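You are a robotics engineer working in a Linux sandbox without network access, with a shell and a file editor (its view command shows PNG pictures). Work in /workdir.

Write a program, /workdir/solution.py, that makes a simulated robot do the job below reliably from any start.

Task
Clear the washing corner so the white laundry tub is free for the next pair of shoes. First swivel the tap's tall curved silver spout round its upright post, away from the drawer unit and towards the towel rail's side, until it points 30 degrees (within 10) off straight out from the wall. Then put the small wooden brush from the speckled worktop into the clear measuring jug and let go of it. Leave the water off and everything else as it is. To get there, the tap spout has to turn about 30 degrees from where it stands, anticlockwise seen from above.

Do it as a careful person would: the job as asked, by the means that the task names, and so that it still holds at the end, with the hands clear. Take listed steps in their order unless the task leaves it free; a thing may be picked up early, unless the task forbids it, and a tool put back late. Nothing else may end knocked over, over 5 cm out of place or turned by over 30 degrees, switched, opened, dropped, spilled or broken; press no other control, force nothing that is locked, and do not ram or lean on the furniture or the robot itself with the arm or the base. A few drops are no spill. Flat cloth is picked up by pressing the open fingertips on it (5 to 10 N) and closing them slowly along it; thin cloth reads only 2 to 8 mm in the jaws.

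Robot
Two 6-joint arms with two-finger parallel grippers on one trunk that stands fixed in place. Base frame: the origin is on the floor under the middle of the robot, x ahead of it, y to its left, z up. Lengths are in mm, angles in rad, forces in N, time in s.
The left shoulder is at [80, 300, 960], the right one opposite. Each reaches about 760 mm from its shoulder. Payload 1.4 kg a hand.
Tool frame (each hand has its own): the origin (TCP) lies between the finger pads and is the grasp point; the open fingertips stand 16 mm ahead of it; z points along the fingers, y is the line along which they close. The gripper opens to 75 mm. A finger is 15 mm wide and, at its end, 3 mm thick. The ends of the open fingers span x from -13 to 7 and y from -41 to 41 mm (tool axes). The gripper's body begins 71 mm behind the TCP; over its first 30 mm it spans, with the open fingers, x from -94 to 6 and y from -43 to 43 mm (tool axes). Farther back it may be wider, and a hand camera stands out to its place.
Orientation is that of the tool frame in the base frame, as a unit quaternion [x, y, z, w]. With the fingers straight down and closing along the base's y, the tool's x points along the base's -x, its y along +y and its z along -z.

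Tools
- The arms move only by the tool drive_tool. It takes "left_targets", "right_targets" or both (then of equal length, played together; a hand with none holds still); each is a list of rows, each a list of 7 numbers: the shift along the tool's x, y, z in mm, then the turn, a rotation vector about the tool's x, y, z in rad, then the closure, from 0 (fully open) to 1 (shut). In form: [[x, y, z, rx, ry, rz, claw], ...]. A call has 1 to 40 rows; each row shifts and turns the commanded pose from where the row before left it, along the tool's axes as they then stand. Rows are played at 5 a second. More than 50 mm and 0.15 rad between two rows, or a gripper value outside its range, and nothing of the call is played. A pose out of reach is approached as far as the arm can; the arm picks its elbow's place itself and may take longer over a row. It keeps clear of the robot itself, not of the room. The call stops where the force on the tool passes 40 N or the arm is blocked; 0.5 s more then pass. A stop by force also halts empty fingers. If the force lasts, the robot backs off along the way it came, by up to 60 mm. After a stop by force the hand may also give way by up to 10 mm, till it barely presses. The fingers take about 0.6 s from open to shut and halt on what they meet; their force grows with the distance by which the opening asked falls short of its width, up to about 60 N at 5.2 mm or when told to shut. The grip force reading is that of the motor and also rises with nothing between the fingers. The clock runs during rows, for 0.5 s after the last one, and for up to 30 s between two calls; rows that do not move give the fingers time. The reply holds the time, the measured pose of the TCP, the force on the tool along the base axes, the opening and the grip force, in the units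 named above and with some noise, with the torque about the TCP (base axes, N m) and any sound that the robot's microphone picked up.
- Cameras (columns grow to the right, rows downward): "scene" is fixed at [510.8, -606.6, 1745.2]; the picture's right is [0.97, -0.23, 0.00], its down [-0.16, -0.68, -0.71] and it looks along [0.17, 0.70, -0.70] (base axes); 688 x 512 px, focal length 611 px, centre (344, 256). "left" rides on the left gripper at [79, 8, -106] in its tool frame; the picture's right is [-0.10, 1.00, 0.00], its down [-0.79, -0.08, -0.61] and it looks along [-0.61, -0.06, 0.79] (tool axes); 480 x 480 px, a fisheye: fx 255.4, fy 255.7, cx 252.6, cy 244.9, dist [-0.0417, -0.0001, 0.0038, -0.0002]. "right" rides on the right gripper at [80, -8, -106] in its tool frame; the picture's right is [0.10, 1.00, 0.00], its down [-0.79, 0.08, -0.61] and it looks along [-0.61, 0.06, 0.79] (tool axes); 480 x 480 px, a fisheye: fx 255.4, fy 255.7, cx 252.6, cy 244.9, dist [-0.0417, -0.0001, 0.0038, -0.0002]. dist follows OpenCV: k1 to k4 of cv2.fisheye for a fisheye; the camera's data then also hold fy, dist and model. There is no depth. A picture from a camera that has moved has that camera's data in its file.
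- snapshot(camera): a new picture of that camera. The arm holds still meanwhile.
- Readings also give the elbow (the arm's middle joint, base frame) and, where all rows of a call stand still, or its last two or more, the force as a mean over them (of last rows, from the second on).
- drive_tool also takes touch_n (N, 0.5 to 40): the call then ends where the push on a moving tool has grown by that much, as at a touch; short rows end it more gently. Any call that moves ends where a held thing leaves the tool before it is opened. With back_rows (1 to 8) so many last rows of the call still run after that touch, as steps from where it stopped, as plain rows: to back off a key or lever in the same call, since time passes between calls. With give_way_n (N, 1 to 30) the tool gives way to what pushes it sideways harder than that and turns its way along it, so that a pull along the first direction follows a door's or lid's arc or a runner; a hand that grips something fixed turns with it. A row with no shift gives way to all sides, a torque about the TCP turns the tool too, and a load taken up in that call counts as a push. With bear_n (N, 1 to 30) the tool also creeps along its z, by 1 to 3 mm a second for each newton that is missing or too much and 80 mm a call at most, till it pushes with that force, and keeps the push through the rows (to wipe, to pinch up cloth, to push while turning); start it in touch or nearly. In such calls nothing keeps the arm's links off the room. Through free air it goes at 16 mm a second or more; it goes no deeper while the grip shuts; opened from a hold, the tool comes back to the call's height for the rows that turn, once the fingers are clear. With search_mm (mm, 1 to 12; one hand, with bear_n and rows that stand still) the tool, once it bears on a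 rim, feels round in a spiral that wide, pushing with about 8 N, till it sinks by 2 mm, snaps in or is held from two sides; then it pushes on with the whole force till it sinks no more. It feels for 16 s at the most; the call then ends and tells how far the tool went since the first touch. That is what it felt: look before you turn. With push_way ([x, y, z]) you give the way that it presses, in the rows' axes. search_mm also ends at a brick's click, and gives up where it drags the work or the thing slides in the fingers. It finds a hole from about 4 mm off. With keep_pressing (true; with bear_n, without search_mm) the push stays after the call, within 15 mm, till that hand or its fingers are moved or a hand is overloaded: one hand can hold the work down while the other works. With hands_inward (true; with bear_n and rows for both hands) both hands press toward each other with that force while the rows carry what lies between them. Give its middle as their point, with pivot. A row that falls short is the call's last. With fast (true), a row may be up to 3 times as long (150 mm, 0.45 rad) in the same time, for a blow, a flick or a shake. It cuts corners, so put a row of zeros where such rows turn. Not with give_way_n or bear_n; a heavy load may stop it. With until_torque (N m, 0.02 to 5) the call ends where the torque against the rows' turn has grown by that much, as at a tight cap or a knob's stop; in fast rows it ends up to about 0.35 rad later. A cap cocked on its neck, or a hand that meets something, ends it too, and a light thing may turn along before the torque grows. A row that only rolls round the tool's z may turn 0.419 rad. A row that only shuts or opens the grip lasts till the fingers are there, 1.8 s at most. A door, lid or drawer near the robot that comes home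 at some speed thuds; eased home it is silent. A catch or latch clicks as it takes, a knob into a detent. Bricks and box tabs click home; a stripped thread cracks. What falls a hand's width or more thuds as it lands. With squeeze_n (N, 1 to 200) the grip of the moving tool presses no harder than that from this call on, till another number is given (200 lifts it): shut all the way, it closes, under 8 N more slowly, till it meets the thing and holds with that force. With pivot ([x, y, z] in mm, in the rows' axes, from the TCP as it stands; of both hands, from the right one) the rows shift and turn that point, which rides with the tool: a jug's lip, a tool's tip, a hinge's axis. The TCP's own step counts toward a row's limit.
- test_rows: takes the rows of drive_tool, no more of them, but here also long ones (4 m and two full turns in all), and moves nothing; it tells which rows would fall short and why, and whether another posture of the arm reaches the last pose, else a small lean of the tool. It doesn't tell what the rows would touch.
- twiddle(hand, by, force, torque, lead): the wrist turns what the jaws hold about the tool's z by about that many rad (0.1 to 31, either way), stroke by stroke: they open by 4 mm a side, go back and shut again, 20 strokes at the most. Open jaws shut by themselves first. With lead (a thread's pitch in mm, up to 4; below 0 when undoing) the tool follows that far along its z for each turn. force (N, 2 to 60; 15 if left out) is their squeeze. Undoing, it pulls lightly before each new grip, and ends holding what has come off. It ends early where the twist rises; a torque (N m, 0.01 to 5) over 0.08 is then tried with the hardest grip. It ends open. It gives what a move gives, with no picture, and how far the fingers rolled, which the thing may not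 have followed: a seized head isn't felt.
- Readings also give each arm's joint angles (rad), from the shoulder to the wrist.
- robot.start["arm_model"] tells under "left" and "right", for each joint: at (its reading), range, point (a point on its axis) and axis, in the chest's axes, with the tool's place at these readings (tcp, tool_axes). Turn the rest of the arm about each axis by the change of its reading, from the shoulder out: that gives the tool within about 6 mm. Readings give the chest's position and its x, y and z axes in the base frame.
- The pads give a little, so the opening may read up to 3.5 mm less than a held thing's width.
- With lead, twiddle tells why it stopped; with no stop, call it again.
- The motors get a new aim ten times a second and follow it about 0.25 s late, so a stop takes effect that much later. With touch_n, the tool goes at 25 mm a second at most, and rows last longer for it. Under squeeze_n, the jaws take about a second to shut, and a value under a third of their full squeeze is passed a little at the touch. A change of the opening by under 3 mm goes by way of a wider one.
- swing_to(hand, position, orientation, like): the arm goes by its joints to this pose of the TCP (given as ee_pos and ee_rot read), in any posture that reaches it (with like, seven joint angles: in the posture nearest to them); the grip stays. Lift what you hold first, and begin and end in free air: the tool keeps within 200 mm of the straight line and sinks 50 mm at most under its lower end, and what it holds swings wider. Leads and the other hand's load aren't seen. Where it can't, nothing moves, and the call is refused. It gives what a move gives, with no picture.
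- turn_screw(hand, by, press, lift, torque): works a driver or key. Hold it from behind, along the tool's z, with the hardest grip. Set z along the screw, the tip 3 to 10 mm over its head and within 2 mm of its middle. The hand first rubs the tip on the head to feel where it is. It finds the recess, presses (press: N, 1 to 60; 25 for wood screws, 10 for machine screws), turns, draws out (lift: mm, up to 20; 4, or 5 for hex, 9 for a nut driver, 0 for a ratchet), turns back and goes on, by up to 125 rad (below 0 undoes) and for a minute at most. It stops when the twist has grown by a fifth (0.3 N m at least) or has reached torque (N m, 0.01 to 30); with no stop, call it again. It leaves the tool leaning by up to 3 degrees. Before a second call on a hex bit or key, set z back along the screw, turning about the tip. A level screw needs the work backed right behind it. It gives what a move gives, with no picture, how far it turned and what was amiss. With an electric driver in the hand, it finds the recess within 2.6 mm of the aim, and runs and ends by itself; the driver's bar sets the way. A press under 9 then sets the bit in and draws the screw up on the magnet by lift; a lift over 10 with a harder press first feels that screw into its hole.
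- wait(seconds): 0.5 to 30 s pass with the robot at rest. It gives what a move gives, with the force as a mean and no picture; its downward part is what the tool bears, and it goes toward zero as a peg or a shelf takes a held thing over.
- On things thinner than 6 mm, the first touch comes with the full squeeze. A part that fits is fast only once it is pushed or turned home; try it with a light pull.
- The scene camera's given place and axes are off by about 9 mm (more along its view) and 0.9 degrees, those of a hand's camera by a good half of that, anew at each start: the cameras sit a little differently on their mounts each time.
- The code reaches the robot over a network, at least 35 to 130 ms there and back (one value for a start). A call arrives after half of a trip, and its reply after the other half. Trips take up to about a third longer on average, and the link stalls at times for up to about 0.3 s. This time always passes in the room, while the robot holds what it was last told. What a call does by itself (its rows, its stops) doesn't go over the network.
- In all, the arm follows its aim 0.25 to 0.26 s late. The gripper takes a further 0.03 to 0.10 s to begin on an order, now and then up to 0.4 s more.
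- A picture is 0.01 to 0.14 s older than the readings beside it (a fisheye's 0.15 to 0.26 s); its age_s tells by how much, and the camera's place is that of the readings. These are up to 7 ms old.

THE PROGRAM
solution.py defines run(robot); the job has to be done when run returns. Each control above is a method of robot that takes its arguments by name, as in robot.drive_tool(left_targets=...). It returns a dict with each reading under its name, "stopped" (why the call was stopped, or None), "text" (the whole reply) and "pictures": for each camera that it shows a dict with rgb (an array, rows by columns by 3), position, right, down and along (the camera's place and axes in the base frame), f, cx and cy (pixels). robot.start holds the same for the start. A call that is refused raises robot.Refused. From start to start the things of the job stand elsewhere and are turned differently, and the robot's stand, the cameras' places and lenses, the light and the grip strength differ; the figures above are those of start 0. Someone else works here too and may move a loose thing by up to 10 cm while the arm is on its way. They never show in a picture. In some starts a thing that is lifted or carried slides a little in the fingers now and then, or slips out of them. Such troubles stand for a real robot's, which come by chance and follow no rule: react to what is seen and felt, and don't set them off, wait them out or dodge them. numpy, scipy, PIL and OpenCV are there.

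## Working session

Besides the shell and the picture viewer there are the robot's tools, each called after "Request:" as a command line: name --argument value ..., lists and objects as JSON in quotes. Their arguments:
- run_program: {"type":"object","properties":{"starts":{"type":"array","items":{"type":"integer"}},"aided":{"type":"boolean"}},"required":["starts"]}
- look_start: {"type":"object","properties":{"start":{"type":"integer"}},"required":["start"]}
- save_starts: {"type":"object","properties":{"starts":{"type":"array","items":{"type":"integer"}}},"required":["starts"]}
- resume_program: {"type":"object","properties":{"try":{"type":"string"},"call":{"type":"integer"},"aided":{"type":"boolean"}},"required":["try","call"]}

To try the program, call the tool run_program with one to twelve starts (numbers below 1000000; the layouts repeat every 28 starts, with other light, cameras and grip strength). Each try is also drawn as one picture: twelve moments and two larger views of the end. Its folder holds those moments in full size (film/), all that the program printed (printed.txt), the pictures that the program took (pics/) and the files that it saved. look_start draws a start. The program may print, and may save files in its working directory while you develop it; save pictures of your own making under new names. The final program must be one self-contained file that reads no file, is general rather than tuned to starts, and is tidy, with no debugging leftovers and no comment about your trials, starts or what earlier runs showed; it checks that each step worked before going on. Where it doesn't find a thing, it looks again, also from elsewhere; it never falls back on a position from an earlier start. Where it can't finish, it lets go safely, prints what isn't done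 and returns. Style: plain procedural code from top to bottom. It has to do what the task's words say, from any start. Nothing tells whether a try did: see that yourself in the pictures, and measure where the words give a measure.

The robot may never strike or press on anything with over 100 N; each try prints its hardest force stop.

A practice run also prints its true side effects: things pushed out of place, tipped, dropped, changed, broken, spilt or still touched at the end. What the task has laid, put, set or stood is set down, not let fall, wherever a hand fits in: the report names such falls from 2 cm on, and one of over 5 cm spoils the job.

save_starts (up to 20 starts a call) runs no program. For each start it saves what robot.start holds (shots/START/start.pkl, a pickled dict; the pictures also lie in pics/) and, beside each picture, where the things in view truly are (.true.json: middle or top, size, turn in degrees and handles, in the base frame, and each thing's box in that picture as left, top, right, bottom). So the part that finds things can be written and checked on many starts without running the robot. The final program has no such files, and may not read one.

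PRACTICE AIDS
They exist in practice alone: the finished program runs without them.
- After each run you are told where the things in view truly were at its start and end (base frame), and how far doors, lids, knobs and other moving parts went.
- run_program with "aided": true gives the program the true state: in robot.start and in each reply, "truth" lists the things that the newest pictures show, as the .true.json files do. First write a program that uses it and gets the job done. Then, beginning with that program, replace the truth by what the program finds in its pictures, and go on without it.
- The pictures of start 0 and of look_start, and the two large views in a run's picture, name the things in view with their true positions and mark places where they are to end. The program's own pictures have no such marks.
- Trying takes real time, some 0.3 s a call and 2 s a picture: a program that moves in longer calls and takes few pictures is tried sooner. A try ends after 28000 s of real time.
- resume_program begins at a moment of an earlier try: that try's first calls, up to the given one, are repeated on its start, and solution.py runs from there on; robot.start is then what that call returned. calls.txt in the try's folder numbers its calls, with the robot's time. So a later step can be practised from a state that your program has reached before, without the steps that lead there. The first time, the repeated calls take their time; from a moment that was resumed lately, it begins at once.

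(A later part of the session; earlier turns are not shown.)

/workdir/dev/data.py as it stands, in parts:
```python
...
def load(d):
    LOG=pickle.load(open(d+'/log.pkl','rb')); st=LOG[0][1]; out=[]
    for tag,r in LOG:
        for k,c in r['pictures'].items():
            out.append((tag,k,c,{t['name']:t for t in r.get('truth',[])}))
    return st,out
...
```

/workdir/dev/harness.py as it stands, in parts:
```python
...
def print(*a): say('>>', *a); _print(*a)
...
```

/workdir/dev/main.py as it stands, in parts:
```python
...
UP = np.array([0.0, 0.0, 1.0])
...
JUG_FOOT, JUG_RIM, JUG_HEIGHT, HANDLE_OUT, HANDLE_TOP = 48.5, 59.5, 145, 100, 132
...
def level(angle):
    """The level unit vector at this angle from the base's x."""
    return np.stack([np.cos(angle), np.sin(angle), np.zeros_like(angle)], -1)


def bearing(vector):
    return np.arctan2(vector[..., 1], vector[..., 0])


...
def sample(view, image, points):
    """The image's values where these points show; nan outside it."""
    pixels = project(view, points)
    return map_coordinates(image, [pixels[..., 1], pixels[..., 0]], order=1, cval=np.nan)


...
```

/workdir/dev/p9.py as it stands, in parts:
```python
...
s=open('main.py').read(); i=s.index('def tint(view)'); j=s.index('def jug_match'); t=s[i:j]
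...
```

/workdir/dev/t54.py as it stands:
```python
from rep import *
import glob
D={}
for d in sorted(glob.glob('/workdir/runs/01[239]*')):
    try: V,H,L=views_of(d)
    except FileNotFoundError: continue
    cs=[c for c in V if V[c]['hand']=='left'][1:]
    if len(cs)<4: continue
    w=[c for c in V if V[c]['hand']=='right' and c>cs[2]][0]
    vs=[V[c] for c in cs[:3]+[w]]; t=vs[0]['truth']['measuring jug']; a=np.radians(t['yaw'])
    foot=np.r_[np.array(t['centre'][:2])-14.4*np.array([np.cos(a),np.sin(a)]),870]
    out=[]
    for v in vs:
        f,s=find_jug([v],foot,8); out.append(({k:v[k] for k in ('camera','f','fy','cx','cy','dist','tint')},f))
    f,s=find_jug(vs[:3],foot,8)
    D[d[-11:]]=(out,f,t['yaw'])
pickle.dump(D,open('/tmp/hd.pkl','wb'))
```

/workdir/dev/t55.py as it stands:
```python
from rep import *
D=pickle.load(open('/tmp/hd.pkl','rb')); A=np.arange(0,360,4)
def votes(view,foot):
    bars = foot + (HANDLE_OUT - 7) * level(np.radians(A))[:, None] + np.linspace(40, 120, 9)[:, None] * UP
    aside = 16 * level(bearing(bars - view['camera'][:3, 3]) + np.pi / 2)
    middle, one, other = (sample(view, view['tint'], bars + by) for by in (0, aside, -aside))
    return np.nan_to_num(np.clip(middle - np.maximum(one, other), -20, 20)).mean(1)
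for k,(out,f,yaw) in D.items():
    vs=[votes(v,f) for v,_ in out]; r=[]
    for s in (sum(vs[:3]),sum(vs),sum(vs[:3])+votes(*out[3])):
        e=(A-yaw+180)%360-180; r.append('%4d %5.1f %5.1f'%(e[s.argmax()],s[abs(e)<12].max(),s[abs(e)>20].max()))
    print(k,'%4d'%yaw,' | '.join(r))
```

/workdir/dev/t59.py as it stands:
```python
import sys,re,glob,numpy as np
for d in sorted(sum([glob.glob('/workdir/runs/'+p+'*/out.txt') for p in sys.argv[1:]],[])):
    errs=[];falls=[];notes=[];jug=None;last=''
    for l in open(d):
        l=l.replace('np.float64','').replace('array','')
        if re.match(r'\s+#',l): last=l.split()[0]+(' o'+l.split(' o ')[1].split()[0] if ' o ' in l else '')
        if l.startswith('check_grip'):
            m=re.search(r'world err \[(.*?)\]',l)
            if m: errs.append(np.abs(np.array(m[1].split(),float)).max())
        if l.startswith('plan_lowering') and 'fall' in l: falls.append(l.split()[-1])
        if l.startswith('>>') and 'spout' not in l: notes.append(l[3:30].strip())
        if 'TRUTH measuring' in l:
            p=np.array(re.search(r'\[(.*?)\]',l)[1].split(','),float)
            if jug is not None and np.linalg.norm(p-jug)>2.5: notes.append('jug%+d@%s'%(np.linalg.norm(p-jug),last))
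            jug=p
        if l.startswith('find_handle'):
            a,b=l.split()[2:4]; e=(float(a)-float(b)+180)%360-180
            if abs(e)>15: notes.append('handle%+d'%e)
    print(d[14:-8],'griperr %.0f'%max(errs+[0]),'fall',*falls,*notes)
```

Request:
run_program --starts '[264,274,275,279,282,298]' --aided true

```text
start 264: the program ran to its end; ended at 168 s after 95 calls; force stops 0; side effects: none; picture: runs/024_start264/film.png
truly, at the start (base frame, mm): tap spout middle [917.0, -300.0, 1130.0], turned to 0.0 degrees (shut 0.0, open 60.0); suede brush middle [526.0, 198.0, 885.0], turned 105.0 degrees; measuring jug middle [699.0, 83.0, 942.0], turned 135.0 degrees; kettle switch middle [623.0, 369.0, 908.0], turned to 0.0 degrees (shut 0.0, open 14.0); kettle base middle [679.0, 466.0, 881.0], turned -60.0 degrees; top drawer middle [692.0, 310.0, 744.0], slid to 0.0 (shut 0.0, open 445.0); kettle middle [695.0, 438.0, 984.0], turned -60.0 degrees; kettle lid middle [681.0, 463.0, 1085.0], turned to -0.0 degrees (shut 0.0, open 82.0); second drawer middle [692.0, 310.0, 609.0], slid to 0.0 (shut 0.0, open 445.0)
truly, at the end (base frame, mm): tap spout middle [928.0, -340.0, 1130.0], turned to 31.0 degrees (shut 0.0, open 60.0); suede brush middle [687.0, 70.0, 923.0], turned -177.0 degrees; measuring jug middle [698.0, 84.0, 942.0], turned 135.0 degrees; kettle switch middle [623.0, 369.0, 908.0], turned to 0.0 degrees (shut 0.0, open 14.0); kettle lid middle [681.0, 463.0, 1085.0], turned to -0.0 degrees (shut 0.0, open 82.0); kettle middle [695.0, 438.0, 984.0], turned -60.0 degrees; kettle base middle [679.0, 466.0, 881.0], turned -60.0 degrees; top drawer middle [692.0, 310.0, 744.0], slid to 0.0 (shut 0.0,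 open 445.0)
truly, parts that move: tap spout turns from 0 (shut) to 60 (open) degrees: 0 at the start, 0 to 31 on the way, 31 at the end; kettle switch turns from 0 (shut) to 14 (open) degrees: 0 at the start, 0 to 0 on the way, 0 at the end; top drawer slides from 0 (shut) to 445 (open) mm: 0 at the start, 0 to 0 on the way, 0 at the end; kettle lid turns from 0 (shut) to 82 (open) degrees: -0 at the start, -0 to -0 on the way, -0 at the end; second drawer slides from 0 (shut) to 445 (open) mm: 0 at the start, 0 to 0 on the way, 0 at the end; hot tap turns from 0 (shut) to 85 (open) degrees: 0 at the start, 0 to 0 on the way, 0 at the end; cold tap turns from 0 (shut) to 85 (open) degrees: -0 at the start, -0 to -0 on the way, -0 at the end
The spout stands at 0 degrees.
The spout stands at 31 degrees.
The left hand stopped: injected slip
The brush is not in the jaws.
Done: the spout is turned and the brush is in the jug.

start 274: the program ran to its end; ended at 211 s after 117 calls; force stops 0; side effects: none; picture: runs/024_start274/film.png
truly, at the start (base frame, mm): tap spout middle [917.0, -300.0, 1130.0], turned to 0.0 degrees (shut 0.0, open 60.0); suede brush middle [520.0, 70.0, 885.0], turned -180.0 degrees; measuring jug middle [697.0, 100.0, 942.0], turned -123.0 degrees; kettle switch middle [623.0, 369.0, 908.0], turned to 0.0 degrees (shut 0.0, open 14.0); kettle base middle [679.0, 466.0, 881.0], turned -60.0 degrees; top drawer middle [692.0, 310.0, 744.0], slid to 0.0 (shut 0.0, open 445.0); kettle middle [695.0, 438.0, 984.0], turned -60.0 degrees; kettle lid middle [681.0, 463.0, 1085.0], turned to -0.0 degrees (shut 0.0, open 82.0); second drawer middle [692.0, 310.0, 609.0], slid to 0.0 (shut 0.0, open 445.0)
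truly, at the end (base frame, mm): tap spout middle [928.0, -339.0, 1130.0], turned to 30.1 degrees (shut 0.0, open 60.0); suede brush middle [686.0, 96.0, 924.0], turned -113.0 degrees; measuring jug middle [696.0, 100.0, 942.0], turned -123.0 degrees; kettle switch middle [623.0, 369.0, 908.0], turned to 0.0 degrees (shut 0.0, open 14.0); kettle lid middle [681.0, 463.0, 1085.0], turned to -0.0 degrees (shut 0.0, open 82.0); kettle middle [695.0, 438.0, 984.0], turned -60.0 degrees; kettle base middle [679.0, 466.0, 881.0], turned -60.0 degrees; top drawer middle [692.0, 310.0, 744.0], slid to 0.0 (shut 0.0, open 445.0)
truly, parts that move: tap spout turns from 0 (shut) to 60 (open) degrees: 0 at the start, 0 to 30.1 on the way, 30.1 at the end; kettle switch turns from 0 (shut) to 14 (open) degrees: 0 at the start, 0 to 0 on the way, 0 at the end; top drawer slides from 0 (shut) to 445 (open) mm: 0 at the start, 0 to 0 on the way, 0 at the end; kettle lid turns from 0 (shut) to 82 (open) degrees: -0 at the start, -0 to -0 on the way, -0 at the end; second drawer slides from 0 (shut) to 445 (open) mm: 0 at the start, 0 to 0 on the way, 0 at the end; hot tap turns from 0 (shut) to 85 (open) degrees: 0 at the start, 0 to 0 on the way, 0 at the end; cold tap turns from 0 (shut) to 85 (open) degrees: -0 at the start, -0 to -0 on the way, -0 at the end
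The spout stands at 0 degrees.
The spout stands at 30 degrees.
The left hand stopped: injected slip
Done: the spout is turned and the brush is in the jug.

start 275: the program ran to its end; ended at 172 s after 97 calls; force stops 0; side effects: none; picture: runs/024_start275/film.png
truly, at the start (base frame, mm): tap spout middle [917.0, -300.0, 1130.0], turned to 0.0 degrees (shut 0.0, open 60.0); suede brush middle [527.0, 151.0, 885.0], turned -80.0 degrees; measuring jug middle [671.0, 144.0, 942.0], turned 72.0 degrees; kettle switch middle [623.0, 369.0, 908.0], turned to 0.0 degrees (shut 0.0, open 14.0); kettle base middle [679.0, 466.0, 881.0], turned -60.0 degrees; top drawer middle [692.0, 310.0, 744.0], slid to 0.0 (shut 0.0, open 445.0); kettle middle [695.0, 438.0, 984.0], turned -60.0 degrees; kettle lid middle [681.0, 463.0, 1085.0], turned to -0.0 degrees (shut 0.0, open 82.0); second drawer middle [692.0, 310.0, 609.0], slid to 0.0 (shut 0.0, open 445.0)
truly, at the end (base frame, mm): tap spout middle [927.0, -337.0, 1130.0], turned to 28.6 degrees (shut 0.0, open 60.0); suede brush middle [658.0, 127.0, 924.0], turned 160.0 degrees; measuring jug middle [671.0, 144.0, 942.0], turned 72.0 degrees; kettle switch middle [623.0, 369.0, 908.0], turned to 0.0 degrees (shut 0.0, open 14.0); kettle lid middle [681.0, 463.0, 1085.0], turned to -0.0 degrees (shut 0.0, open 82.0); kettle middle [695.0, 438.0, 984.0], turned -60.0 degrees; kettle base middle [679.0, 466.0, 881.0], turned -60.0 degrees; top drawer middle [692.0, 310.0, 744.0], slid to 0.0 (shut 0.0, open 445.0)
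truly, parts that move: tap spout turns from 0 (shut) to 60 (open) degrees: 0 at the start, 0 to 28.6 on the way, 28.6 at the end; kettle switch turns from 0 (shut) to 14 (open) degrees: 0 at the start, 0 to 0 on the way, 0 at the end; top drawer slides from 0 (shut) to 445 (open) mm: 0 at the start, 0 to 0 on the way, 0 at the end; kettle lid turns from 0 (shut) to 82 (open) degrees: -0 at the start, -0 to -0 on the way, -0 at the end; second drawer slides from 0 (shut) to 445 (open) mm: 0 at the start, 0 to 0 on the way, 0 at the end; hot tap turns from 0 (shut) to 85 (open) degrees: 0 at the start, 0 to 0 on the way, 0 at the end; cold tap turns from 0 (shut) to 85 (open) degrees: -0 at the start, -0 to -0 on the way, -0 at the end
The spout stands at -0 degrees.
The spout stands at 29 degrees.
The left hand stopped: injected slip
The brush is not in the jaws.
Done: the spout is turned and the brush is in the jug.

start 279: the program ran to its end; ended at 208 s after 118 calls; force stops 0; side effects: none; picture: runs/024_start279/film.png
truly, at the start (base frame, mm): tap spout middle [917.0, -300.0, 1130.0], turned to 0.0 degrees (shut 0.0, open 60.0); suede brush middle [508.0, 40.0, 885.0], turned 168.0 degrees; measuring jug middle [607.0, 198.0, 942.0], turned -4.0 degrees; kettle switch middle [623.0, 369.0, 908.0], turned to 0.0 degrees (shut 0.0, open 14.0); kettle base middle [679.0, 466.0, 881.0], turned -60.0 degrees; top drawer middle [692.0, 310.0, 744.0], slid to 0.0 (shut 0.0, open 445.0); kettle middle [695.0, 438.0, 984.0], turned -60.0 degrees; kettle lid middle [681.0, 463.0, 1085.0], turned to -0.0 degrees (shut 0.0, open 82.0); second drawer middle [692.0, 310.0, 609.0], slid to 0.0 (shut 0.0, open 445.0)
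truly, at the end (base frame, mm): tap spout middle [927.0, -338.0, 1130.0], turned to 29.3 degrees (shut 0.0, open 60.0); suede brush middle [605.0, 198.0, 925.0], turned -11.0 degrees; measuring jug middle [606.0, 200.0, 942.0], turned -4.0 degrees; kettle switch middle [623.0, 369.0, 908.0], turned to 0.0 degrees (shut 0.0, open 14.0); kettle lid middle [681.0, 463.0, 1085.0], turned to -0.0 degrees (shut 0.0, open 82.0); kettle middle [695.0, 438.0, 984.0], turned -60.0 degrees; kettle base middle [679.0, 466.0, 881.0], turned -60.0 degrees; top drawer middle [692.0, 310.0, 744.0], slid to 0.0 (shut 0.0, open 445.0)
truly, parts that move: tap spout turns from 0 (shut) to 60 (open) degrees: 0 at the start, 0 to 29.3 on the way, 29.3 at the end; kettle switch turns from 0 (shut) to 14 (open) degrees: 0 at the start, 0 to 0 on the way, 0 at the end; top drawer slides from 0 (shut) to 445 (open) mm: 0 at the start, 0 to 0 on the way, 0 at the end; kettle lid turns from 0 (shut) to 82 (open) degrees: -0 at the start, -0 to -0 on the way, -0 at the end; second drawer slides from 0 (shut) to 445 (open) mm: 0 at the start, 0 to 0 on the way, 0 at the end; hot tap turns from 0 (shut) to 85 (open) degrees: 0 at the start, 0 to 0 on the way, 0 at the end; cold tap turns from 0 (shut) to 85 (open) degrees: -0 at the start, -0 to -0 on the way, -0 at the end
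The spout stands at 0 degrees.
The spout stands at 29 degrees.
The left hand stopped: injected slip
Done: the spout is turned and the brush is in the jug.

start 282: the program ran to its end; ended at 207 s after 118 calls; force stops 0; side effects: none; picture: runs/024_start282/film.png
truly, at the start (base frame, mm): tap spout middle [917.0, -300.0, 1130.0], turned to 0.0 degrees (shut 0.0, open 60.0); suede brush middle [520.0, 70.0, 885.0], turned -180.0 degrees; measuring jug middle [602.0, 188.0, 942.0], turned 22.0 degrees; kettle switch middle [623.0, 369.0, 908.0], turned to 0.0 degrees (shut 0.0, open 14.0); kettle base middle [679.0, 466.0, 881.0], turned -60.0 degrees; top drawer middle [692.0, 310.0, 744.0], slid to 0.0 (shut 0.0, open 445.0); kettle middle [695.0, 438.0, 984.0], turned -60.0 degrees; kettle lid middle [681.0, 463.0, 1085.0], turned to -0.0 degrees (shut 0.0, open 82.0); second drawer middle [692.0, 310.0, 609.0], slid to 0.0 (shut 0.0, open 445.0)
truly, at the end (base frame, mm): tap spout middle [927.0, -338.0, 1130.0], turned to 29.2 degrees (shut 0.0, open 60.0); suede brush middle [602.0, 180.0, 925.0], turned -12.0 degrees; measuring jug middle [602.0, 187.0, 942.0], turned 22.0 degrees; kettle switch middle [623.0, 369.0, 908.0], turned to 0.0 degrees (shut 0.0, open 14.0); kettle lid middle [681.0, 463.0, 1085.0], turned to -0.0 degrees (shut 0.0, open 82.0); kettle middle [695.0, 438.0, 984.0], turned -60.0 degrees; kettle base middle [679.0, 466.0, 881.0], turned -60.0 degrees; top drawer middle [692.0, 310.0, 744.0], slid to 0.0 (shut 0.0, open 445.0)
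truly, parts that move: tap spout turns from 0 (shut) to 60 (open) degrees: 0 at the start, 0 to 29.2 on the way, 29.2 at the end; kettle switch turns from 0 (shut) to 14 (open) degrees: 0 at the start, 0 to 0 on the way, 0 at the end; top drawer slides from 0 (shut) to 445 (open) mm: 0 at the start, 0 to 0 on the way, 0 at the end; kettle lid turns from 0 (shut) to 82 (open) degrees: -0 at the start, -0 to -0 on the way, -0 at the end; second drawer slides from 0 (shut) to 445 (open) mm: 0 at the start, 0 to 0 on the way, 0 at the end; hot tap turns from 0 (shut) to 85 (open) degrees: 0 at the start, 0 to 0 on the way, 0 at the end; cold tap turns from 0 (shut) to 85 (open) degrees: -0 at the start, -0 to -0 on the way, -0 at the end
The spout stands at 1 degrees.
The spout stands at 29 degrees.
The left hand stopped: injected slip
Done: the spout is turned and the brush is in the jug.

start 298: the program ran to its end; ended at 197 s after 106 calls; force stops 0; side effects: none; picture: runs/024_start298/film.png
truly, at the start (base frame, mm): tap spout middle [917.0, -300.0, 1130.0], turned to 0.0 degrees (shut 0.0, open 60.0); suede brush middle [563.0, 40.0, 885.0], turned -4.0 degrees; measuring jug middle [555.0, 174.0, 942.0], turned 179.0 degrees; kettle switch middle [623.0, 369.0, 908.0], turned to 0.0 degrees (shut 0.0, open 14.0); kettle base middle [679.0, 466.0, 881.0], turned -60.0 degrees; top drawer middle [692.0, 310.0, 744.0], slid to 0.0 (shut 0.0, open 445.0); kettle middle [695.0, 438.0, 984.0], turned -60.0 degrees; second drawer middle [692.0, 310.0, 609.0], slid to 0.0 (shut 0.0, open 445.0)
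truly, at the end (base frame, mm): tap spout middle [927.0, -337.0, 1130.0], turned to 28.6 degrees (shut 0.0, open 60.0); suede brush middle [574.0, 181.0, 914.0], turned 151.0 degrees; measuring jug middle [556.0, 174.0, 942.0], turned 179.0 degrees; kettle switch middle [623.0, 369.0, 908.0], turned to 0.0 degrees (shut 0.0, open 14.0); kettle lid middle [681.0, 463.0, 1085.0], turned to -0.0 degrees (shut 0.0, open 82.0); kettle middle [695.0, 438.0, 984.0], turned -60.0 degrees; kettle base middle [679.0, 466.0, 881.0], turned -60.0 degrees; top drawer middle [692.0, 310.0, 744.0], slid to 0.0 (shut 0.0, open 445.0)
truly, parts that move: tap spout turns from 0 (shut) to 60 (open) degrees: 0 at the start, 0 to 28.6 on the way, 28.6 at the end; kettle switch turns from 0 (shut) to 14 (open) degrees: 0 at the start, 0 to 0 on the way, 0 at the end; top drawer slides from 0 (shut) to 445 (open) mm: 0 at the start, 0 to 0 on the way, 0 at the end; second drawer slides from 0 (shut) to 445 (open) mm: 0 at the start, 0 to 0 on the way, 0 at the end; kettle lid turns from 0 (shut) to 82 (open) degrees: -0 at the start, -0 to -0 on the way, -0 at the end; hot tap turns from 0 (shut) to 85 (open) degrees: 0 at the start, 0 to 0 on the way, 0 at the end; cold tap turns from 0 (shut) to 85 (open) degrees: -0 at the start, -0 to -0 on the way, -0 at the end
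The spout stands at 0 degrees.
The spout stands at 29 degrees.
The left hand stopped: injected slip
Done: the spout is turned and the brush is in the jug.
```

```bash
cd /workdir/dev; python t59.py 024; grep -h -A3 INJECT ../runs/024*/out.txt | grep "TRUTH suede" | cut -c1-80
```

```text
024_start264 griperr 4 fall 58.0 handle-51 INJECT drop The left hand stopped: inje The brush is not in the jaw handle-51
024_start274 griperr 4 fall 57.0 INJECT drop The left hand stopped: inje
024_start275 griperr 5 fall 42.0 47.0 INJECT drop The left hand stopped: inje The brush is not in the jaw
024_start279 griperr 6 fall 14.0 INJECT drop The left hand stopped: inje
024_start282 griperr 6 fall 15.0 INJECT drop The left hand stopped: inje
024_start298 griperr 8 fall 50.0 INJECT drop The left hand stopped: inje
      TRUTH suede brush [530.0, 198.0, 885.0] 94.0 0 None
      TRUTH suede brush [513.0, 91.0, 885.0] 139.0 0 None
      TRUTH suede brush [558.0, 164.0, 886.0] -112.0 1 None
      TRUTH suede brush [505.0, 39.0, 885.0] 161.0 0 None
      TRUTH suede brush [528.0, 46.0, 885.0] -168.0 0 None
      TRUTH suede brush [504.0, 324.0, 885.0] -103.0 0 None
```

```bash
cd /workdir; ls runs | tail -8; python -c "
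import sys; sys.path.insert(0,'dev'); import main"; wc -l dev/main.py solution.py; grep -c INJECT solution.py; sed -n '/^def find_handle/,/^def jug_moved/p' dev/main.py
```

```text
023_start272
023_start273
024_start264
024_start274
024_start275
024_start279
024_start282
024_start298
  1051 dev/main.py
  1136 solution.py
  2187 total
1
def find_handle(views, foot):
    """The angle at which the jug's handle stands out: where an upright green ridge shows."""
    angles = np.radians(np.arange(0, 360, 4))
    bars = foot + (HANDLE_OUT - 7) * level(angles)[:, None] + np.linspace(40, 120, 9)[:, None] * UP
    votes = 0
    for view in views:
        aside = 16 * level(bearing(bars - view['camera'][:3, 3]) + np.pi / 2)
        middle, one, other = (sample(view, view['tint'], bars + by) for by in (0, aside, -aside))
        votes = votes + np.nan_to_num(np.clip(middle - np.maximum(one, other), -20, 20)).mean(1)
    return angles[votes.argmax()]


def watch_jug(robot, hand, room, views):
    """Bring the free hand's camera round to the jug's side, and note how the jug and its handle stand."""
    foot = room['jug']
    position = np.array([min(foot[0], 640), room['side'] - 200, foot[2] + 260])
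    room['watched'] = look_round(robot, hand, [facing(position, np.degrees(bearing(foot - position)), 45)])[0]
    room['handle'] = find_handle(views + [room['watched']], foot)


def jug_moved(robot, hand, room):
```

```bash
cd /workdir/dev; sed -i "s#runs/01\[239\]\*#runs/02[0-4]*#" t54.py; time python t54.py; python t55.py | awk '{print}' | cut -c1-80 | awk '($3>12||$3<-12||$7>12||$7<-12|| $8-$9<4)'
```

```text
20_start225 -132    0  11.1   5.6 | -144   9.8  12.6 |   32   7.4   9.7
21_start217 -178  174  -6.5   1.3 |  -78  -2.1   2.3 |  -78  -0.2   1.9
21_start222  -16    4   0.4  -0.1 |  -20   8.5   9.0 |    4  12.3  -3.7
22_start253 -132    0  15.2   2.4 |    0  13.6  12.4 | -144  10.7  11.0
22_start259   54    6   8.8   6.9 |   -2  10.9  10.8 |   26  10.8  11.4
23_start264  135    1  21.5   1.8 |  -55  17.8  17.8 |    1  26.2  15.7
23_start273 -178  174  -2.1   3.1 |    2   1.7  -0.1 |    2   3.9   0.0
24_start264  135    1  21.9   2.5 |  -55  19.2  20.7 |    1  25.5  19.0
real	4m1.039s
user	5m14.704s
sys	0m5.926s
```

```bash
cd /workdir/dev; cat > t64.py <<'E'
from rep import *
D=pickle.load(open('/tmp/hd.pkl','rb')); A=np.arange(0,360,4)
def votes(view,foot,lo,hi,stat,gap=16):
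    bars = foot + (HANDLE_OUT - 7) * level(np.radians(A))[:, None] + np.linspace(40, 120, 9)[:, None] * UP
    aside = gap * level(bearing(bars - view['camera'][:3, 3]) + np.pi / 2)
    middle, one, other = (sample(view, view['tint'], bars + by) for by in (0, aside, -aside))
    return stat(np.nan_to_num(np.clip(middle - np.maximum(one, other), lo, hi)),axis=1)
for lo,hi in ((-20,20),(-8,20),(-4,20),(-20,12),(-8,12)):
  for stat in (np.mean,np.median):
    for w in (0,0.35,0.6,1):
        bad=[]
        for k,(out,f,yaw) in D.items():
            vs=[votes(v,f,lo,hi,stat) for v,_ in out]; s=sum(vs[:3])+w*vs[3]; e=(A-yaw+180)%360-180
            if abs(e[s.argmax()])>14: bad.append('%s:%d'%(k[-3:],e[s.argmax()]))
        if len(bad)<=2 or (lo,hi,stat)==(-20,20,np.mean): print(lo,hi,stat.__name__,w,bad)
print(len(D))
E
timeout 200 python t64.py
```

```text
-20 20 mean 0 ['217:174', '273:174']
-20 20 mean 0.35 ['217:-78', '222:-24', '273:174']
-20 20 mean 0.6 ['217:-78', '222:-24', '273:174']
-20 20 mean 1 ['225:-144', '217:-78', '222:-20', '264:-55', '264:-55']
-8 20 mean 0 ['217:174', '273:174']
-8 20 mean 0.35 ['217:-78']
-8 20 mean 0.6 []
-4 20 mean 0 ['222:64']
-4 20 mean 0.35 []
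-4 20 mean 0.6 []
-4 20 median 0.35 ['222:-16', '258:-82']
-20 12 mean 0 ['217:174', '273:174']
-20 12 mean 0.35 ['217:-78', '273:174']
-20 12 mean 0.6 ['217:-78', '273:174']
-20 12 mean 1 ['217:-78']
-8 12 mean 0 ['217:174', '273:174']
-8 12 mean 0.35 ['217:-78']
-8 12 mean 0.6 ['217:-78']
-8 12 mean 1 []
52
```

```bash
cd /workdir; wc dev/main.py; cat dev/main.py | sed -n 1,420p
```

```text
 1051  6385 51144 dev/main.py
"""Swivel the tap's spout, then put the brush into the measuring jug.

The right hand pushes the spout round and then watches the jug from the side.
The left hand takes the brush by one end and lowers it upright into the jug.
Lengths are in mm. Poses are 4 x 4 matrices, in the base frame unless named otherwise.
"""
import cv2
import numpy as np
from scipy.ndimage import distance_transform_edt, map_coordinates
from scipy.optimize import least_squares
from scipy.spatial.transform import Rotation

UP = np.array([0.0, 0.0, 1.0])

# The spout. Heights count from the foot of its post, angles from straight out of the wall.
SPOUT_GOAL = np.radians(30)
SPOUT_SPAN, SPOUT_TUBE, SPOUT_BEND, SPOUT_MOUTH = 190, 11.5, 172, 123
# The jug: radii of foot and rim, height, and how far its handle stands out and up.
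JUG_FOOT, JUG_RIM, JUG_HEIGHT, HANDLE_OUT, HANDLE_TOP = 48.5, 59.5, 145, 100, 132
# The brush's corners about its middle, x along it and z towards the bristles.
BRUSH = np.array([[x * i, y * j, z] for i in (-1, 1) for j in (-1, 1) for x, y, z in (
    (49.1, 8.9, -16.2), (37.9, 16.1, -16.2), (20.7, 17, -16.2), (0, 17, -16.2), (37.4, 12.5, 13.6),
    (49.1, 8.9, 2.6), (37.9, 16.1, 2.6), (20.7, 17, 2.6), (0, 17, 2.6), (12, 12.5, 13.6))])
# The gripper: the point between the fingertips and the wrist (tool frame), its openings, its squeeze in N.
FINGERTIPS, WRIST = np.array([6.0, 0.0, 14.0]), np.array([-43.5, 0.0, -166.0])
WIDE, PICK_OPENING, RELEASE_OPENING, SQUEEZE = 75, 60, 48, 30
# How far each joint stays from its limits when a move is planned, and when it is played (rad).
PLAN_MARGIN = np.array([0.06, 0.06, 0.1, 0.07, 0.06, 0.06])
PLAY_MARGIN = 0.025
# The elbow's lower limit (rad), well short of the stretched arm, which no longer follows its aim.
LEAST_ELBOW = 0.5


# ---------------------------------------------------------------- geometry

def turn(vector):
    return Rotation.from_rotvec(vector).as_matrix()


def euler(axes, *degrees):
    angles = np.stack(np.broadcast_arrays(*degrees), -1)
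    return Rotation.from_euler(axes, angles, degrees=True).as_matrix()


def pose(rotation, position):
    frame = np.zeros(np.broadcast_shapes(np.shape(rotation)[:-2], np.shape(position)[:-1]) + (4, 4))
    frame[..., :3, :3], frame[..., :3, 3], frame[..., 3, 3] = rotation, position, 1
    return frame


def shifted(frame, by):
    return pose(frame[..., :3, :3], frame[..., :3, 3] + by)


def place(frame, points):
    return points @ np.swapaxes(frame[..., :3, :3], -1, -2) + frame[..., None, :3, 3]


def between(first, last, share):
    """The pose that share of the way from one pose to another."""
    twist = Rotation.from_matrix(last[..., :3, :3] @ np.swapaxes(first[..., :3, :3], -1, -2)).as_rotvec()
    return pose(turn(share * twist) @ first[..., :3, :3], (1 - share) * first[..., :3, 3] + share * last[..., :3, 3])


def level(angle):
    """The level unit vector at this angle from the base's x."""
    return np.stack([np.cos(angle), np.sin(angle), np.zeros_like(angle)], -1)


def bearing(vector):
    return np.arctan2(vector[..., 1], vector[..., 0])


def facing(position, heading, lean):
    """The tool pose whose fingers lean from straight down towards a heading (both in degrees)."""
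    return pose(euler('ZY', heading, 180 - lean), position)


def combinations(*values):
    return np.stack(np.meshgrid(*values, indexing='ij'), -1).reshape(-1, len(values)).astype(float)


def steps(half, step):
    return step * np.arange(-(half // step), half // step + 1)


def finger_points(opening):
    """Points on the finger of the tool's +y side."""
    return np.array([[x, y, 16 - 74 * back] for back in np.linspace(0, 1, 10)
                     for x in np.linspace(7, -2 - 92 * back, 2 + int(3 * back))
                     for y in (opening / 2, opening / 2 + 3 + 20 * back)])


def hand_points(opening):
    """Points on the fingers, the gripper's body and the camera, in the tool frame."""
    finger = finger_points(opening)
    body = combinations([7, -27, -60, -94], steps(45, 15), [-60, -75, -90, -130, -170])
    camera = combinations([35, 64, 94], [-22, 0, 22], [-92, -125])
    return np.concatenate([finger, finger * [1, -1, 1], body, camera])


# ---------------------------------------------------------------- the arms

def read_pose(reply, name):
    return pose(Rotation.from_quat(reply[name + '_ee_rot']).as_matrix(), reply[name + '_ee_pos'])


def make_hand(start, name):
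    """All that is known of one arm: its model, its aim (joint angles) and its calibration."""
    model = start['arm_model'][name]
    joints = [i for i, (low, high) in enumerate(model['range']) if high > low]
    chest = np.array(start['chest position'])
    axes = np.array(model['axis'])[joints]
    mount = np.linalg.inv(read_pose(start, name)) @ given_camera(start['pictures'][name])
    hand = {'name': name, 'rest': np.array(model['at'])[joints], 'limits': np.array(model['range'])[joints],
            'points': np.array(model['point'])[joints] + chest,
            'axes': axes / np.linalg.norm(axes, axis=1)[:, None],
            'tool': pose(Rotation.from_matrix(np.transpose(model['tool_axes'])).as_matrix(),
                         model['tcp'] + chest),
            'mount': mount, 'mount shift': None, 'offsets': np.zeros(6), 'sightings': [],
            'claw': 0.0, 'grip': None, 'reply': start}
    hand['aim'] = hand['rest'].copy()
    hand['limits'][2, 0] = LEAST_ELBOW
    hand['rest slopes'] = forward(hand, hand['rest'][None])[1][0]
    note_picture(hand, start['pictures'][name])
    return hand


def forward(hand, angles):
    """For rows of joint angles: the tool poses as they read, and how each joint shifts and turns them."""
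    frame = np.tile(np.eye(4), (len(angles), 1, 1))
    points, axes = [], []
    for point, axis, change in zip(hand['points'], hand['axes'], (angles - hand['rest']).T):
        points.append(frame[:, :3, :3] @ point + frame[:, :3, 3])
        axes.append(frame[:, :3, :3] @ axis)
        rotation = turn(change[:, None] * axis)
        frame = frame @ pose(rotation, point - rotation @ point)
    frame, points, axes = frame @ hand['tool'], np.stack(points, 1), np.stack(axes, 1)
    return frame, np.concatenate([np.cross(axes, frame[:, None, :3, 3] - points), axes], 2)


def truly(hand, frame, slopes):
    """The tool pose with what the joints' offsets add to its reading; at rest they only turn it."""
    shift = hand['offsets'] @ (slopes - hand['rest slopes'])[..., :3]
    return pose(turn(hand['offsets'] @ slopes[..., 3:]) @ frame[..., :3, :3], frame[..., :3, 3] + shift)


def tool_poses(hand, angles):
    return truly(hand, *forward(hand, np.atleast_2d(angles)))


def hand_at(hand, angles, points):
    """Where these points of the tool frame and the wrist's jutting motor are, for rows of joint angles."""
    frames, slopes = forward(hand, angles)
    frames, pitch, yaw = truly(hand, frames, slopes), slopes[:, 3, 3:], slopes[:, 4, 3:]
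    wrists = pose(np.stack([yaw, pitch, np.cross(yaw, pitch)], -1), place(frames, WRIST[None])[:, 0])
    motor = combinations([45, 70, 95], steps(32, 32), [-32, 32])
    return np.concatenate([place(frames, points), place(wrists, motor)], 1)


def tool_pose(hand):
    """Where the tool has got to."""
    return truly(hand, read_pose(hand['reply'], hand['name']), forward(hand, hand['aim'][None])[1][0])


def solve(hand, targets, margin=PLAN_MARGIN):
    """Joint angles for these tool poses, and which of them are reached."""
    targets = targets.reshape(-1, 4, 4)
    angles = np.tile(hand['rest'], (len(targets), 1))
    for _ in range(40):
        frames, slopes = forward(hand, angles)
        frames = truly(hand, frames, slopes)
        twist = Rotation.from_matrix(targets[:, :3, :3] @ frames[:, :3, :3].transpose(0, 2, 1)).as_rotvec()
        miss = np.concatenate([targets[:, :3, 3] - frames[:, :3, 3], 200 * twist], 1)
        if np.abs(miss).max() < 0.1:
            break
        slopes = slopes * [1, 1, 1, 200, 200, 200]
        change = np.linalg.solve(slopes @ slopes.transpose(0, 2, 1) + 50 * np.eye(6),
                                 slopes @ miss[..., None])[..., 0]
        change /= np.maximum(1, np.abs(change).max(1, keepdims=True) / 0.4)
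        angles = np.clip(angles + change, hand['limits'][:, 0] + margin, hand['limits'][:, 1] - margin)
    return angles, np.linalg.norm(miss, axis=1) < 0.7


def outward(hand, position):
    return bearing(position - hand['points'][0])


def leaned_to_reach(hand, target):
    """Joint angles for the pose, with the fingers leaned away from the shoulder as far as it takes."""
    axis = level(outward(hand, target[:3, 3]) - np.pi / 2)
    leans = turn(np.radians(np.arange(0, 100, 2))[:, None] * axis)
    angles, reached = solve(hand, pose(leans @ target[:3, :3], target[:3, 3]))
    return angles[reached.argmax()]


def opening(hand):
    return hand['reply'][hand['name'] + '_opening']


def drive(robot, hand, path, **options):
    """Play a path of joint angles and come to rest. Tells whether the tool got to its end."""
    name = hand['name']
    frames = forward(hand, np.array([hand['aim'], *path, path[-1]]))[0]
    moves = np.linalg.inv(frames[:-1]) @ frames[1:]
    rows = np.c_[moves[:, :3, 3], Rotation.from_matrix(moves[:, :3, :3]).as_rotvec(),
                 np.full(len(moves), hand['claw'])].tolist()
    for first in range(0, len(rows), 40):
        try:
            reply = hand['reply'] = robot.drive_tool(**{name + '_targets': rows[first:first + 40]}, **options)
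            trouble = reply['stopped'] or next((key for key in reply if 'out of reach' in key), None)
        except robot.Refused as refusal:
            trouble = refusal
        if trouble:
            print(f'The {name} hand stopped: {trouble}')
            hand['reply'] = robot.wait(seconds=1)
            hand['aim'] = solve(hand, tool_pose(hand), -0.02)[0][0]
            return False
    hand['aim'] = path[-1]
    return np.linalg.norm(lag(hand)) < 35


def joint_path(hand, stops, step):
    """Straight lines in joint angles through the stops, cut into rows of about that many mm."""
    path = []
    for first, last in zip(stops, stops[1:]):
        frames = forward(hand, np.linspace(first, last, 11))[0]
        moves = np.linalg.inv(frames[:-1]) @ frames[1:]
        longest = max(np.linalg.norm(moves[:, :3, 3], axis=1).max(),
                      300 * Rotation.from_matrix(moves[:, :3, :3]).magnitude().max())
        path += list(np.linspace(first, last, int(10 * longest / step) + 2)[1:])


def glide(robot, hand, angles):
    """Go to these joint angles through free air."""
    return drive(robot, hand, joint_path(hand, [hand['aim'], angles], 35))


def move(robot, hand, target, step=12):
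    """Go to a nearby pose along a straight line."""
    start = tool_poses(hand, hand['aim'])[0]
    shares = np.linspace(0, 1, int(np.linalg.norm(target[:3, 3] - start[:3, 3]) / 25) + 2)[1:, None]
    stops = solve(hand, between(start, target, shares), PLAY_MARGIN)[0]
    return drive(robot, hand, joint_path(hand, [hand['aim'], *stops], step))


def lag(hand):
    """How far the tool rests behind its aim."""
    return tool_poses(hand, hand['aim'])[0, :3, 3] - tool_pose(hand)[:3, 3]


def approach(robot, hand, stages):
    """Go slowly through these poses, aiming each so as to make up for the lag after the one before."""
    for stage in stages:
        if np.abs(stage[:3, 3] - tool_pose(hand)[:3, 3]).max() > 1.5:
            if not move(robot, hand, shifted(stage, np.clip(lag(hand), -15, 15)), 8):
                return False
    return True


def set_opening(robot, hand, width):
    """Open the jaws to that width, or with 0 close them on what lies between them."""
    hand['claw'], hand['grip'] = 1 - width / WIDE, None
    return drive(robot, hand, [hand['aim']] * 3, squeeze_n=SQUEEZE)


# ---------------------------------------------------------------- the hand cameras

def given_camera(picture):
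    axes = np.transpose([picture['right'], picture['down'], picture['along']])
    return pose(Rotation.from_matrix(axes).as_matrix(), picture['position'])


def lens(view, angle):
    return 1 + np.polyval([*view['dist'][::-1], 0], angle ** 2)


def project(view, points):
    local = (points - view['camera'][:3, 3]) @ view['camera'][:3, :3]
    radius = np.hypot(local[..., :1], local[..., 1:2]) + 1e-9
    angle = np.minimum(np.arctan2(radius, local[..., 2:]), 1.7)
    return local[..., :2] / radius * angle * lens(view, angle) * [view['f'], view['fy']] + [view['cx'], view['cy']]


def rays(view, pixels):
    flat = (pixels - [view['cx'], view['cy']]) / [view['f'], view['fy']]
    radius = angle = np.linalg.norm(flat, axis=-1, keepdims=True) + 1e-9
    for _ in range(8):
        angle = radius / lens(view, angle)
    return np.concatenate([flat / radius * np.sin(angle), np.cos(angle)], -1) @ view['camera'][:3, :3].T


def sample(view, image, points):
    """The image's values where these points show; nan outside it."""
    pixels = project(view, points)
    return map_coordinates(image, [pixels[..., 1], pixels[..., 0]], order=1, cval=np.nan)


def grown(mask, size):
    return cv2.dilate(mask.astype(np.uint8), np.ones((size, size), np.uint8)) > 0


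def opened(mask, size):
    return cv2.morphologyEx(mask.astype(np.uint8), cv2.MORPH_OPEN, np.ones((size, size), np.uint8)) > 0


def locate_view(hand, view):
    """Give the view its calibrated camera pose, and mark what the hand and the lens's edge hide."""
    calibrated = hand['mount shift'] is not None
    view['tool'] = truly(hand, view['read'], view['slopes'])
    view['camera'] = view['tool'] @ shifted(hand['mount'], hand['mount shift'] if calibrated else 0)
    hidden = np.zeros(view['rgb'].shape[:2], np.uint8)
    finger = finger_points(view['opening'])
    for part in (finger, finger * [1, -1, 1], combinations([10], steps(50, 25), [-58, -95, -150])):
        outline = cv2.convexHull(project(view, place(view['tool'], part)).astype(np.int32))
        cv2.fillConvexPoly(hidden, outline, 1)
    black = cv2.blur(view['rgb'].max(2), (5, 5)) < 14
    rows, columns = np.indices(hidden.shape)
    black &= np.hypot(columns - view['cx'], rows - view['cy']) > 0.8 * view['f']
    black[[0, -1]] = black[:, [0, -1]] = True
    view['hidden'] = grown(hidden, 9 if calibrated else 31) | grown(black, 9)


def room_twist(view):
    """The turn that lines the picture's straight edges up with the room's axes, and its weight."""
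    grey = cv2.cvtColor(view['rgb'], cv2.COLOR_RGB2GRAY)
    grey = np.clip(grey * (170 / np.percentile(grey, 70)), 0, 255).astype(np.uint8)
    lines = cv2.createLineSegmentDetector(cv2.LSD_REFINE_STD, 0.8, 0.6, 1.0).detect(grey)[0].reshape(-1, 2, 2)
    lengths = np.linalg.norm(lines[:, 0] - lines[:, 1], axis=1)
    middles = np.clip(lines.mean(1).astype(int), 0, len(grey) - 1)
    keep = (lengths > 14) & ~grown(view['hidden'], 5)[middles[:, 1], middles[:, 0]]
    ends, lengths = rays(view, lines[keep]), lengths[keep]
    normals, middles = np.cross(ends[:, 0], ends[:, 1]), ends.mean(1)
    normals /= np.linalg.norm(normals, axis=1)[:, None]
    spread = np.hypot(0.5 / lengths, 0.008)

    def slants(twist):
        axes = np.swapaxes(turn(twist), -1, -2)
        return normals @ axes / np.sqrt(np.maximum(1 - (middles @ axes) ** 2, 0.05))

    twists = np.radians(combinations(*[steps(8, 1)] * 3))
    votes = np.exp(-0.5 * (np.abs(slants(twists)).min(2) / np.hypot(spread, 0.012)) ** 2) @ lengths
    twist = twists[(votes - 4000 * (twists ** 2).sum(1)).argmax()]
    for _ in range(8):
        nearest = np.arange(len(lengths)), np.abs(slants(twist)).argmin(1)
        miss = slants(twist)[nearest]
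        slopes = np.stack([(slants(twist + 1e-4 * axis)[nearest] - miss) / 1e-4 for axis in np.eye(3)], 1)
        weights = 1 / (spread * (1 + (miss / spread / 1.5) ** 2)) ** 2
        normal = slopes.T @ (slopes * weights[:, None]) + 200 * np.eye(3)
        twist = twist - np.linalg.solve(normal, slopes.T @ (weights * miss) + 200 * twist)
    return twist, np.linalg.inv(np.linalg.inv(normal) + np.radians(0.5) ** 2 * np.eye(3))


def note_picture(hand, picture):
    """Make a view of a picture, and learn from its straight edges how far the joints read off."""
    view = dict(picture, opening=opening(hand), slopes=forward(hand, hand['aim'][None])[1][0],
                read=given_camera(picture) @ np.linalg.inv(hand['mount']))
    locate_view(hand, view)
    twist, weight = room_twist(view)
    axes = view['slopes'][:, 3:]
    hand['sightings'].append((axes, twist + hand['offsets'] @ axes, weight))
    for _ in range(6):
        normal, total = np.diag(np.radians([0.7, 0.7, 0.7, 2.5, 2.5, 2.5]) ** -2), np.zeros(6)
        for axes, twist, weight in hand['sightings']:
            miss = twist - hand['offsets'] @ axes
            pull = axes @ weight / (1 + miss @ weight @ miss / 6)
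            normal, total = normal + pull @ axes.T, total + pull @ twist
        hand['offsets'] = np.linalg.solve(normal, total)
    locate_view(hand, view)
    view['tint'] = tint(view)
    return view


def look(robot, hand):
    return note_picture(hand, robot.snapshot(camera=hand['name'])['pictures'][hand['name']])


def look_round(robot, hand, targets):
    """Views from these poses in free air."""
    views = []
    for target in targets:
        glide(robot, hand, leaned_to_reach(hand, target))
        views.append(look(robot, hand))
    for view in views:
        locate_view(hand, view)
    return views


def mount_shift(view):
    """How far the camera sits off its given place, from where the open fingertips show; None if unclear."""
    grey = cv2.cvtColor(view['rgb'], cv2.COLOR_RGB2GRAY)
    tips = []
    for side in (-39, 39):
        left, top = project(view, place(view['tool'], FINGERTIPS + [0, side, 0]))[0].astype(int) - 28
        patch = cv2.resize(grey[top:top + 64, left:left + 56], None, fx=4, fy=4, interpolation=cv2.INTER_CUBIC)
        _, labels = cv2.connectedComponents((patch < np.percentile(patch, [4, 70]).mean()).astype(np.uint8))
        rows, columns = np.nonzero(labels == 1 + np.bincount(labels[-1], minlength=2)[1:].argmax())
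        if not len(rows) or rows.min() == 0:
            return None
        apex = np.array([columns[rows <= rows.min() + 6].mean(), rows.min()])
        tips.append([left, top] + (apex + 0.5) / 4 - 0.5)
    ways = rays(view, np.array(tips)) @ view['tool'][:3, :3]
    ranges, misfit = np.linalg.lstsq(np.c_[-ways[0], ways[1]], [0, 78, 0], rcond=None)[:2]
    camera = (np.linalg.inv(view['tool']) @ view['camera'])[:3, 3]
    shift = FINGERTIPS - camera - ranges @ ways / 2
    return shift if misfit[0] < 3 ** 2 and np.linalg.norm(shift) < 25 else None


def calibrate_camera(robot, hand):
    """Find the camera's place on the hand from a picture of the fingertips against the bare wall."""
    for heading, lean in ((0, 80), (-20, 90), (20, 100)):
        view = look_round(robot, hand, [facing(hand['points'][1] + [400, 0, 200], heading, lean)])[0]
        hand['mount shift'] = mount_shift(view)
        if hand['mount shift'] is not None:
            return


def colours(view):
    """How green and how yellow each pixel is against the picture's own cast, and the smoothed picture."""
```

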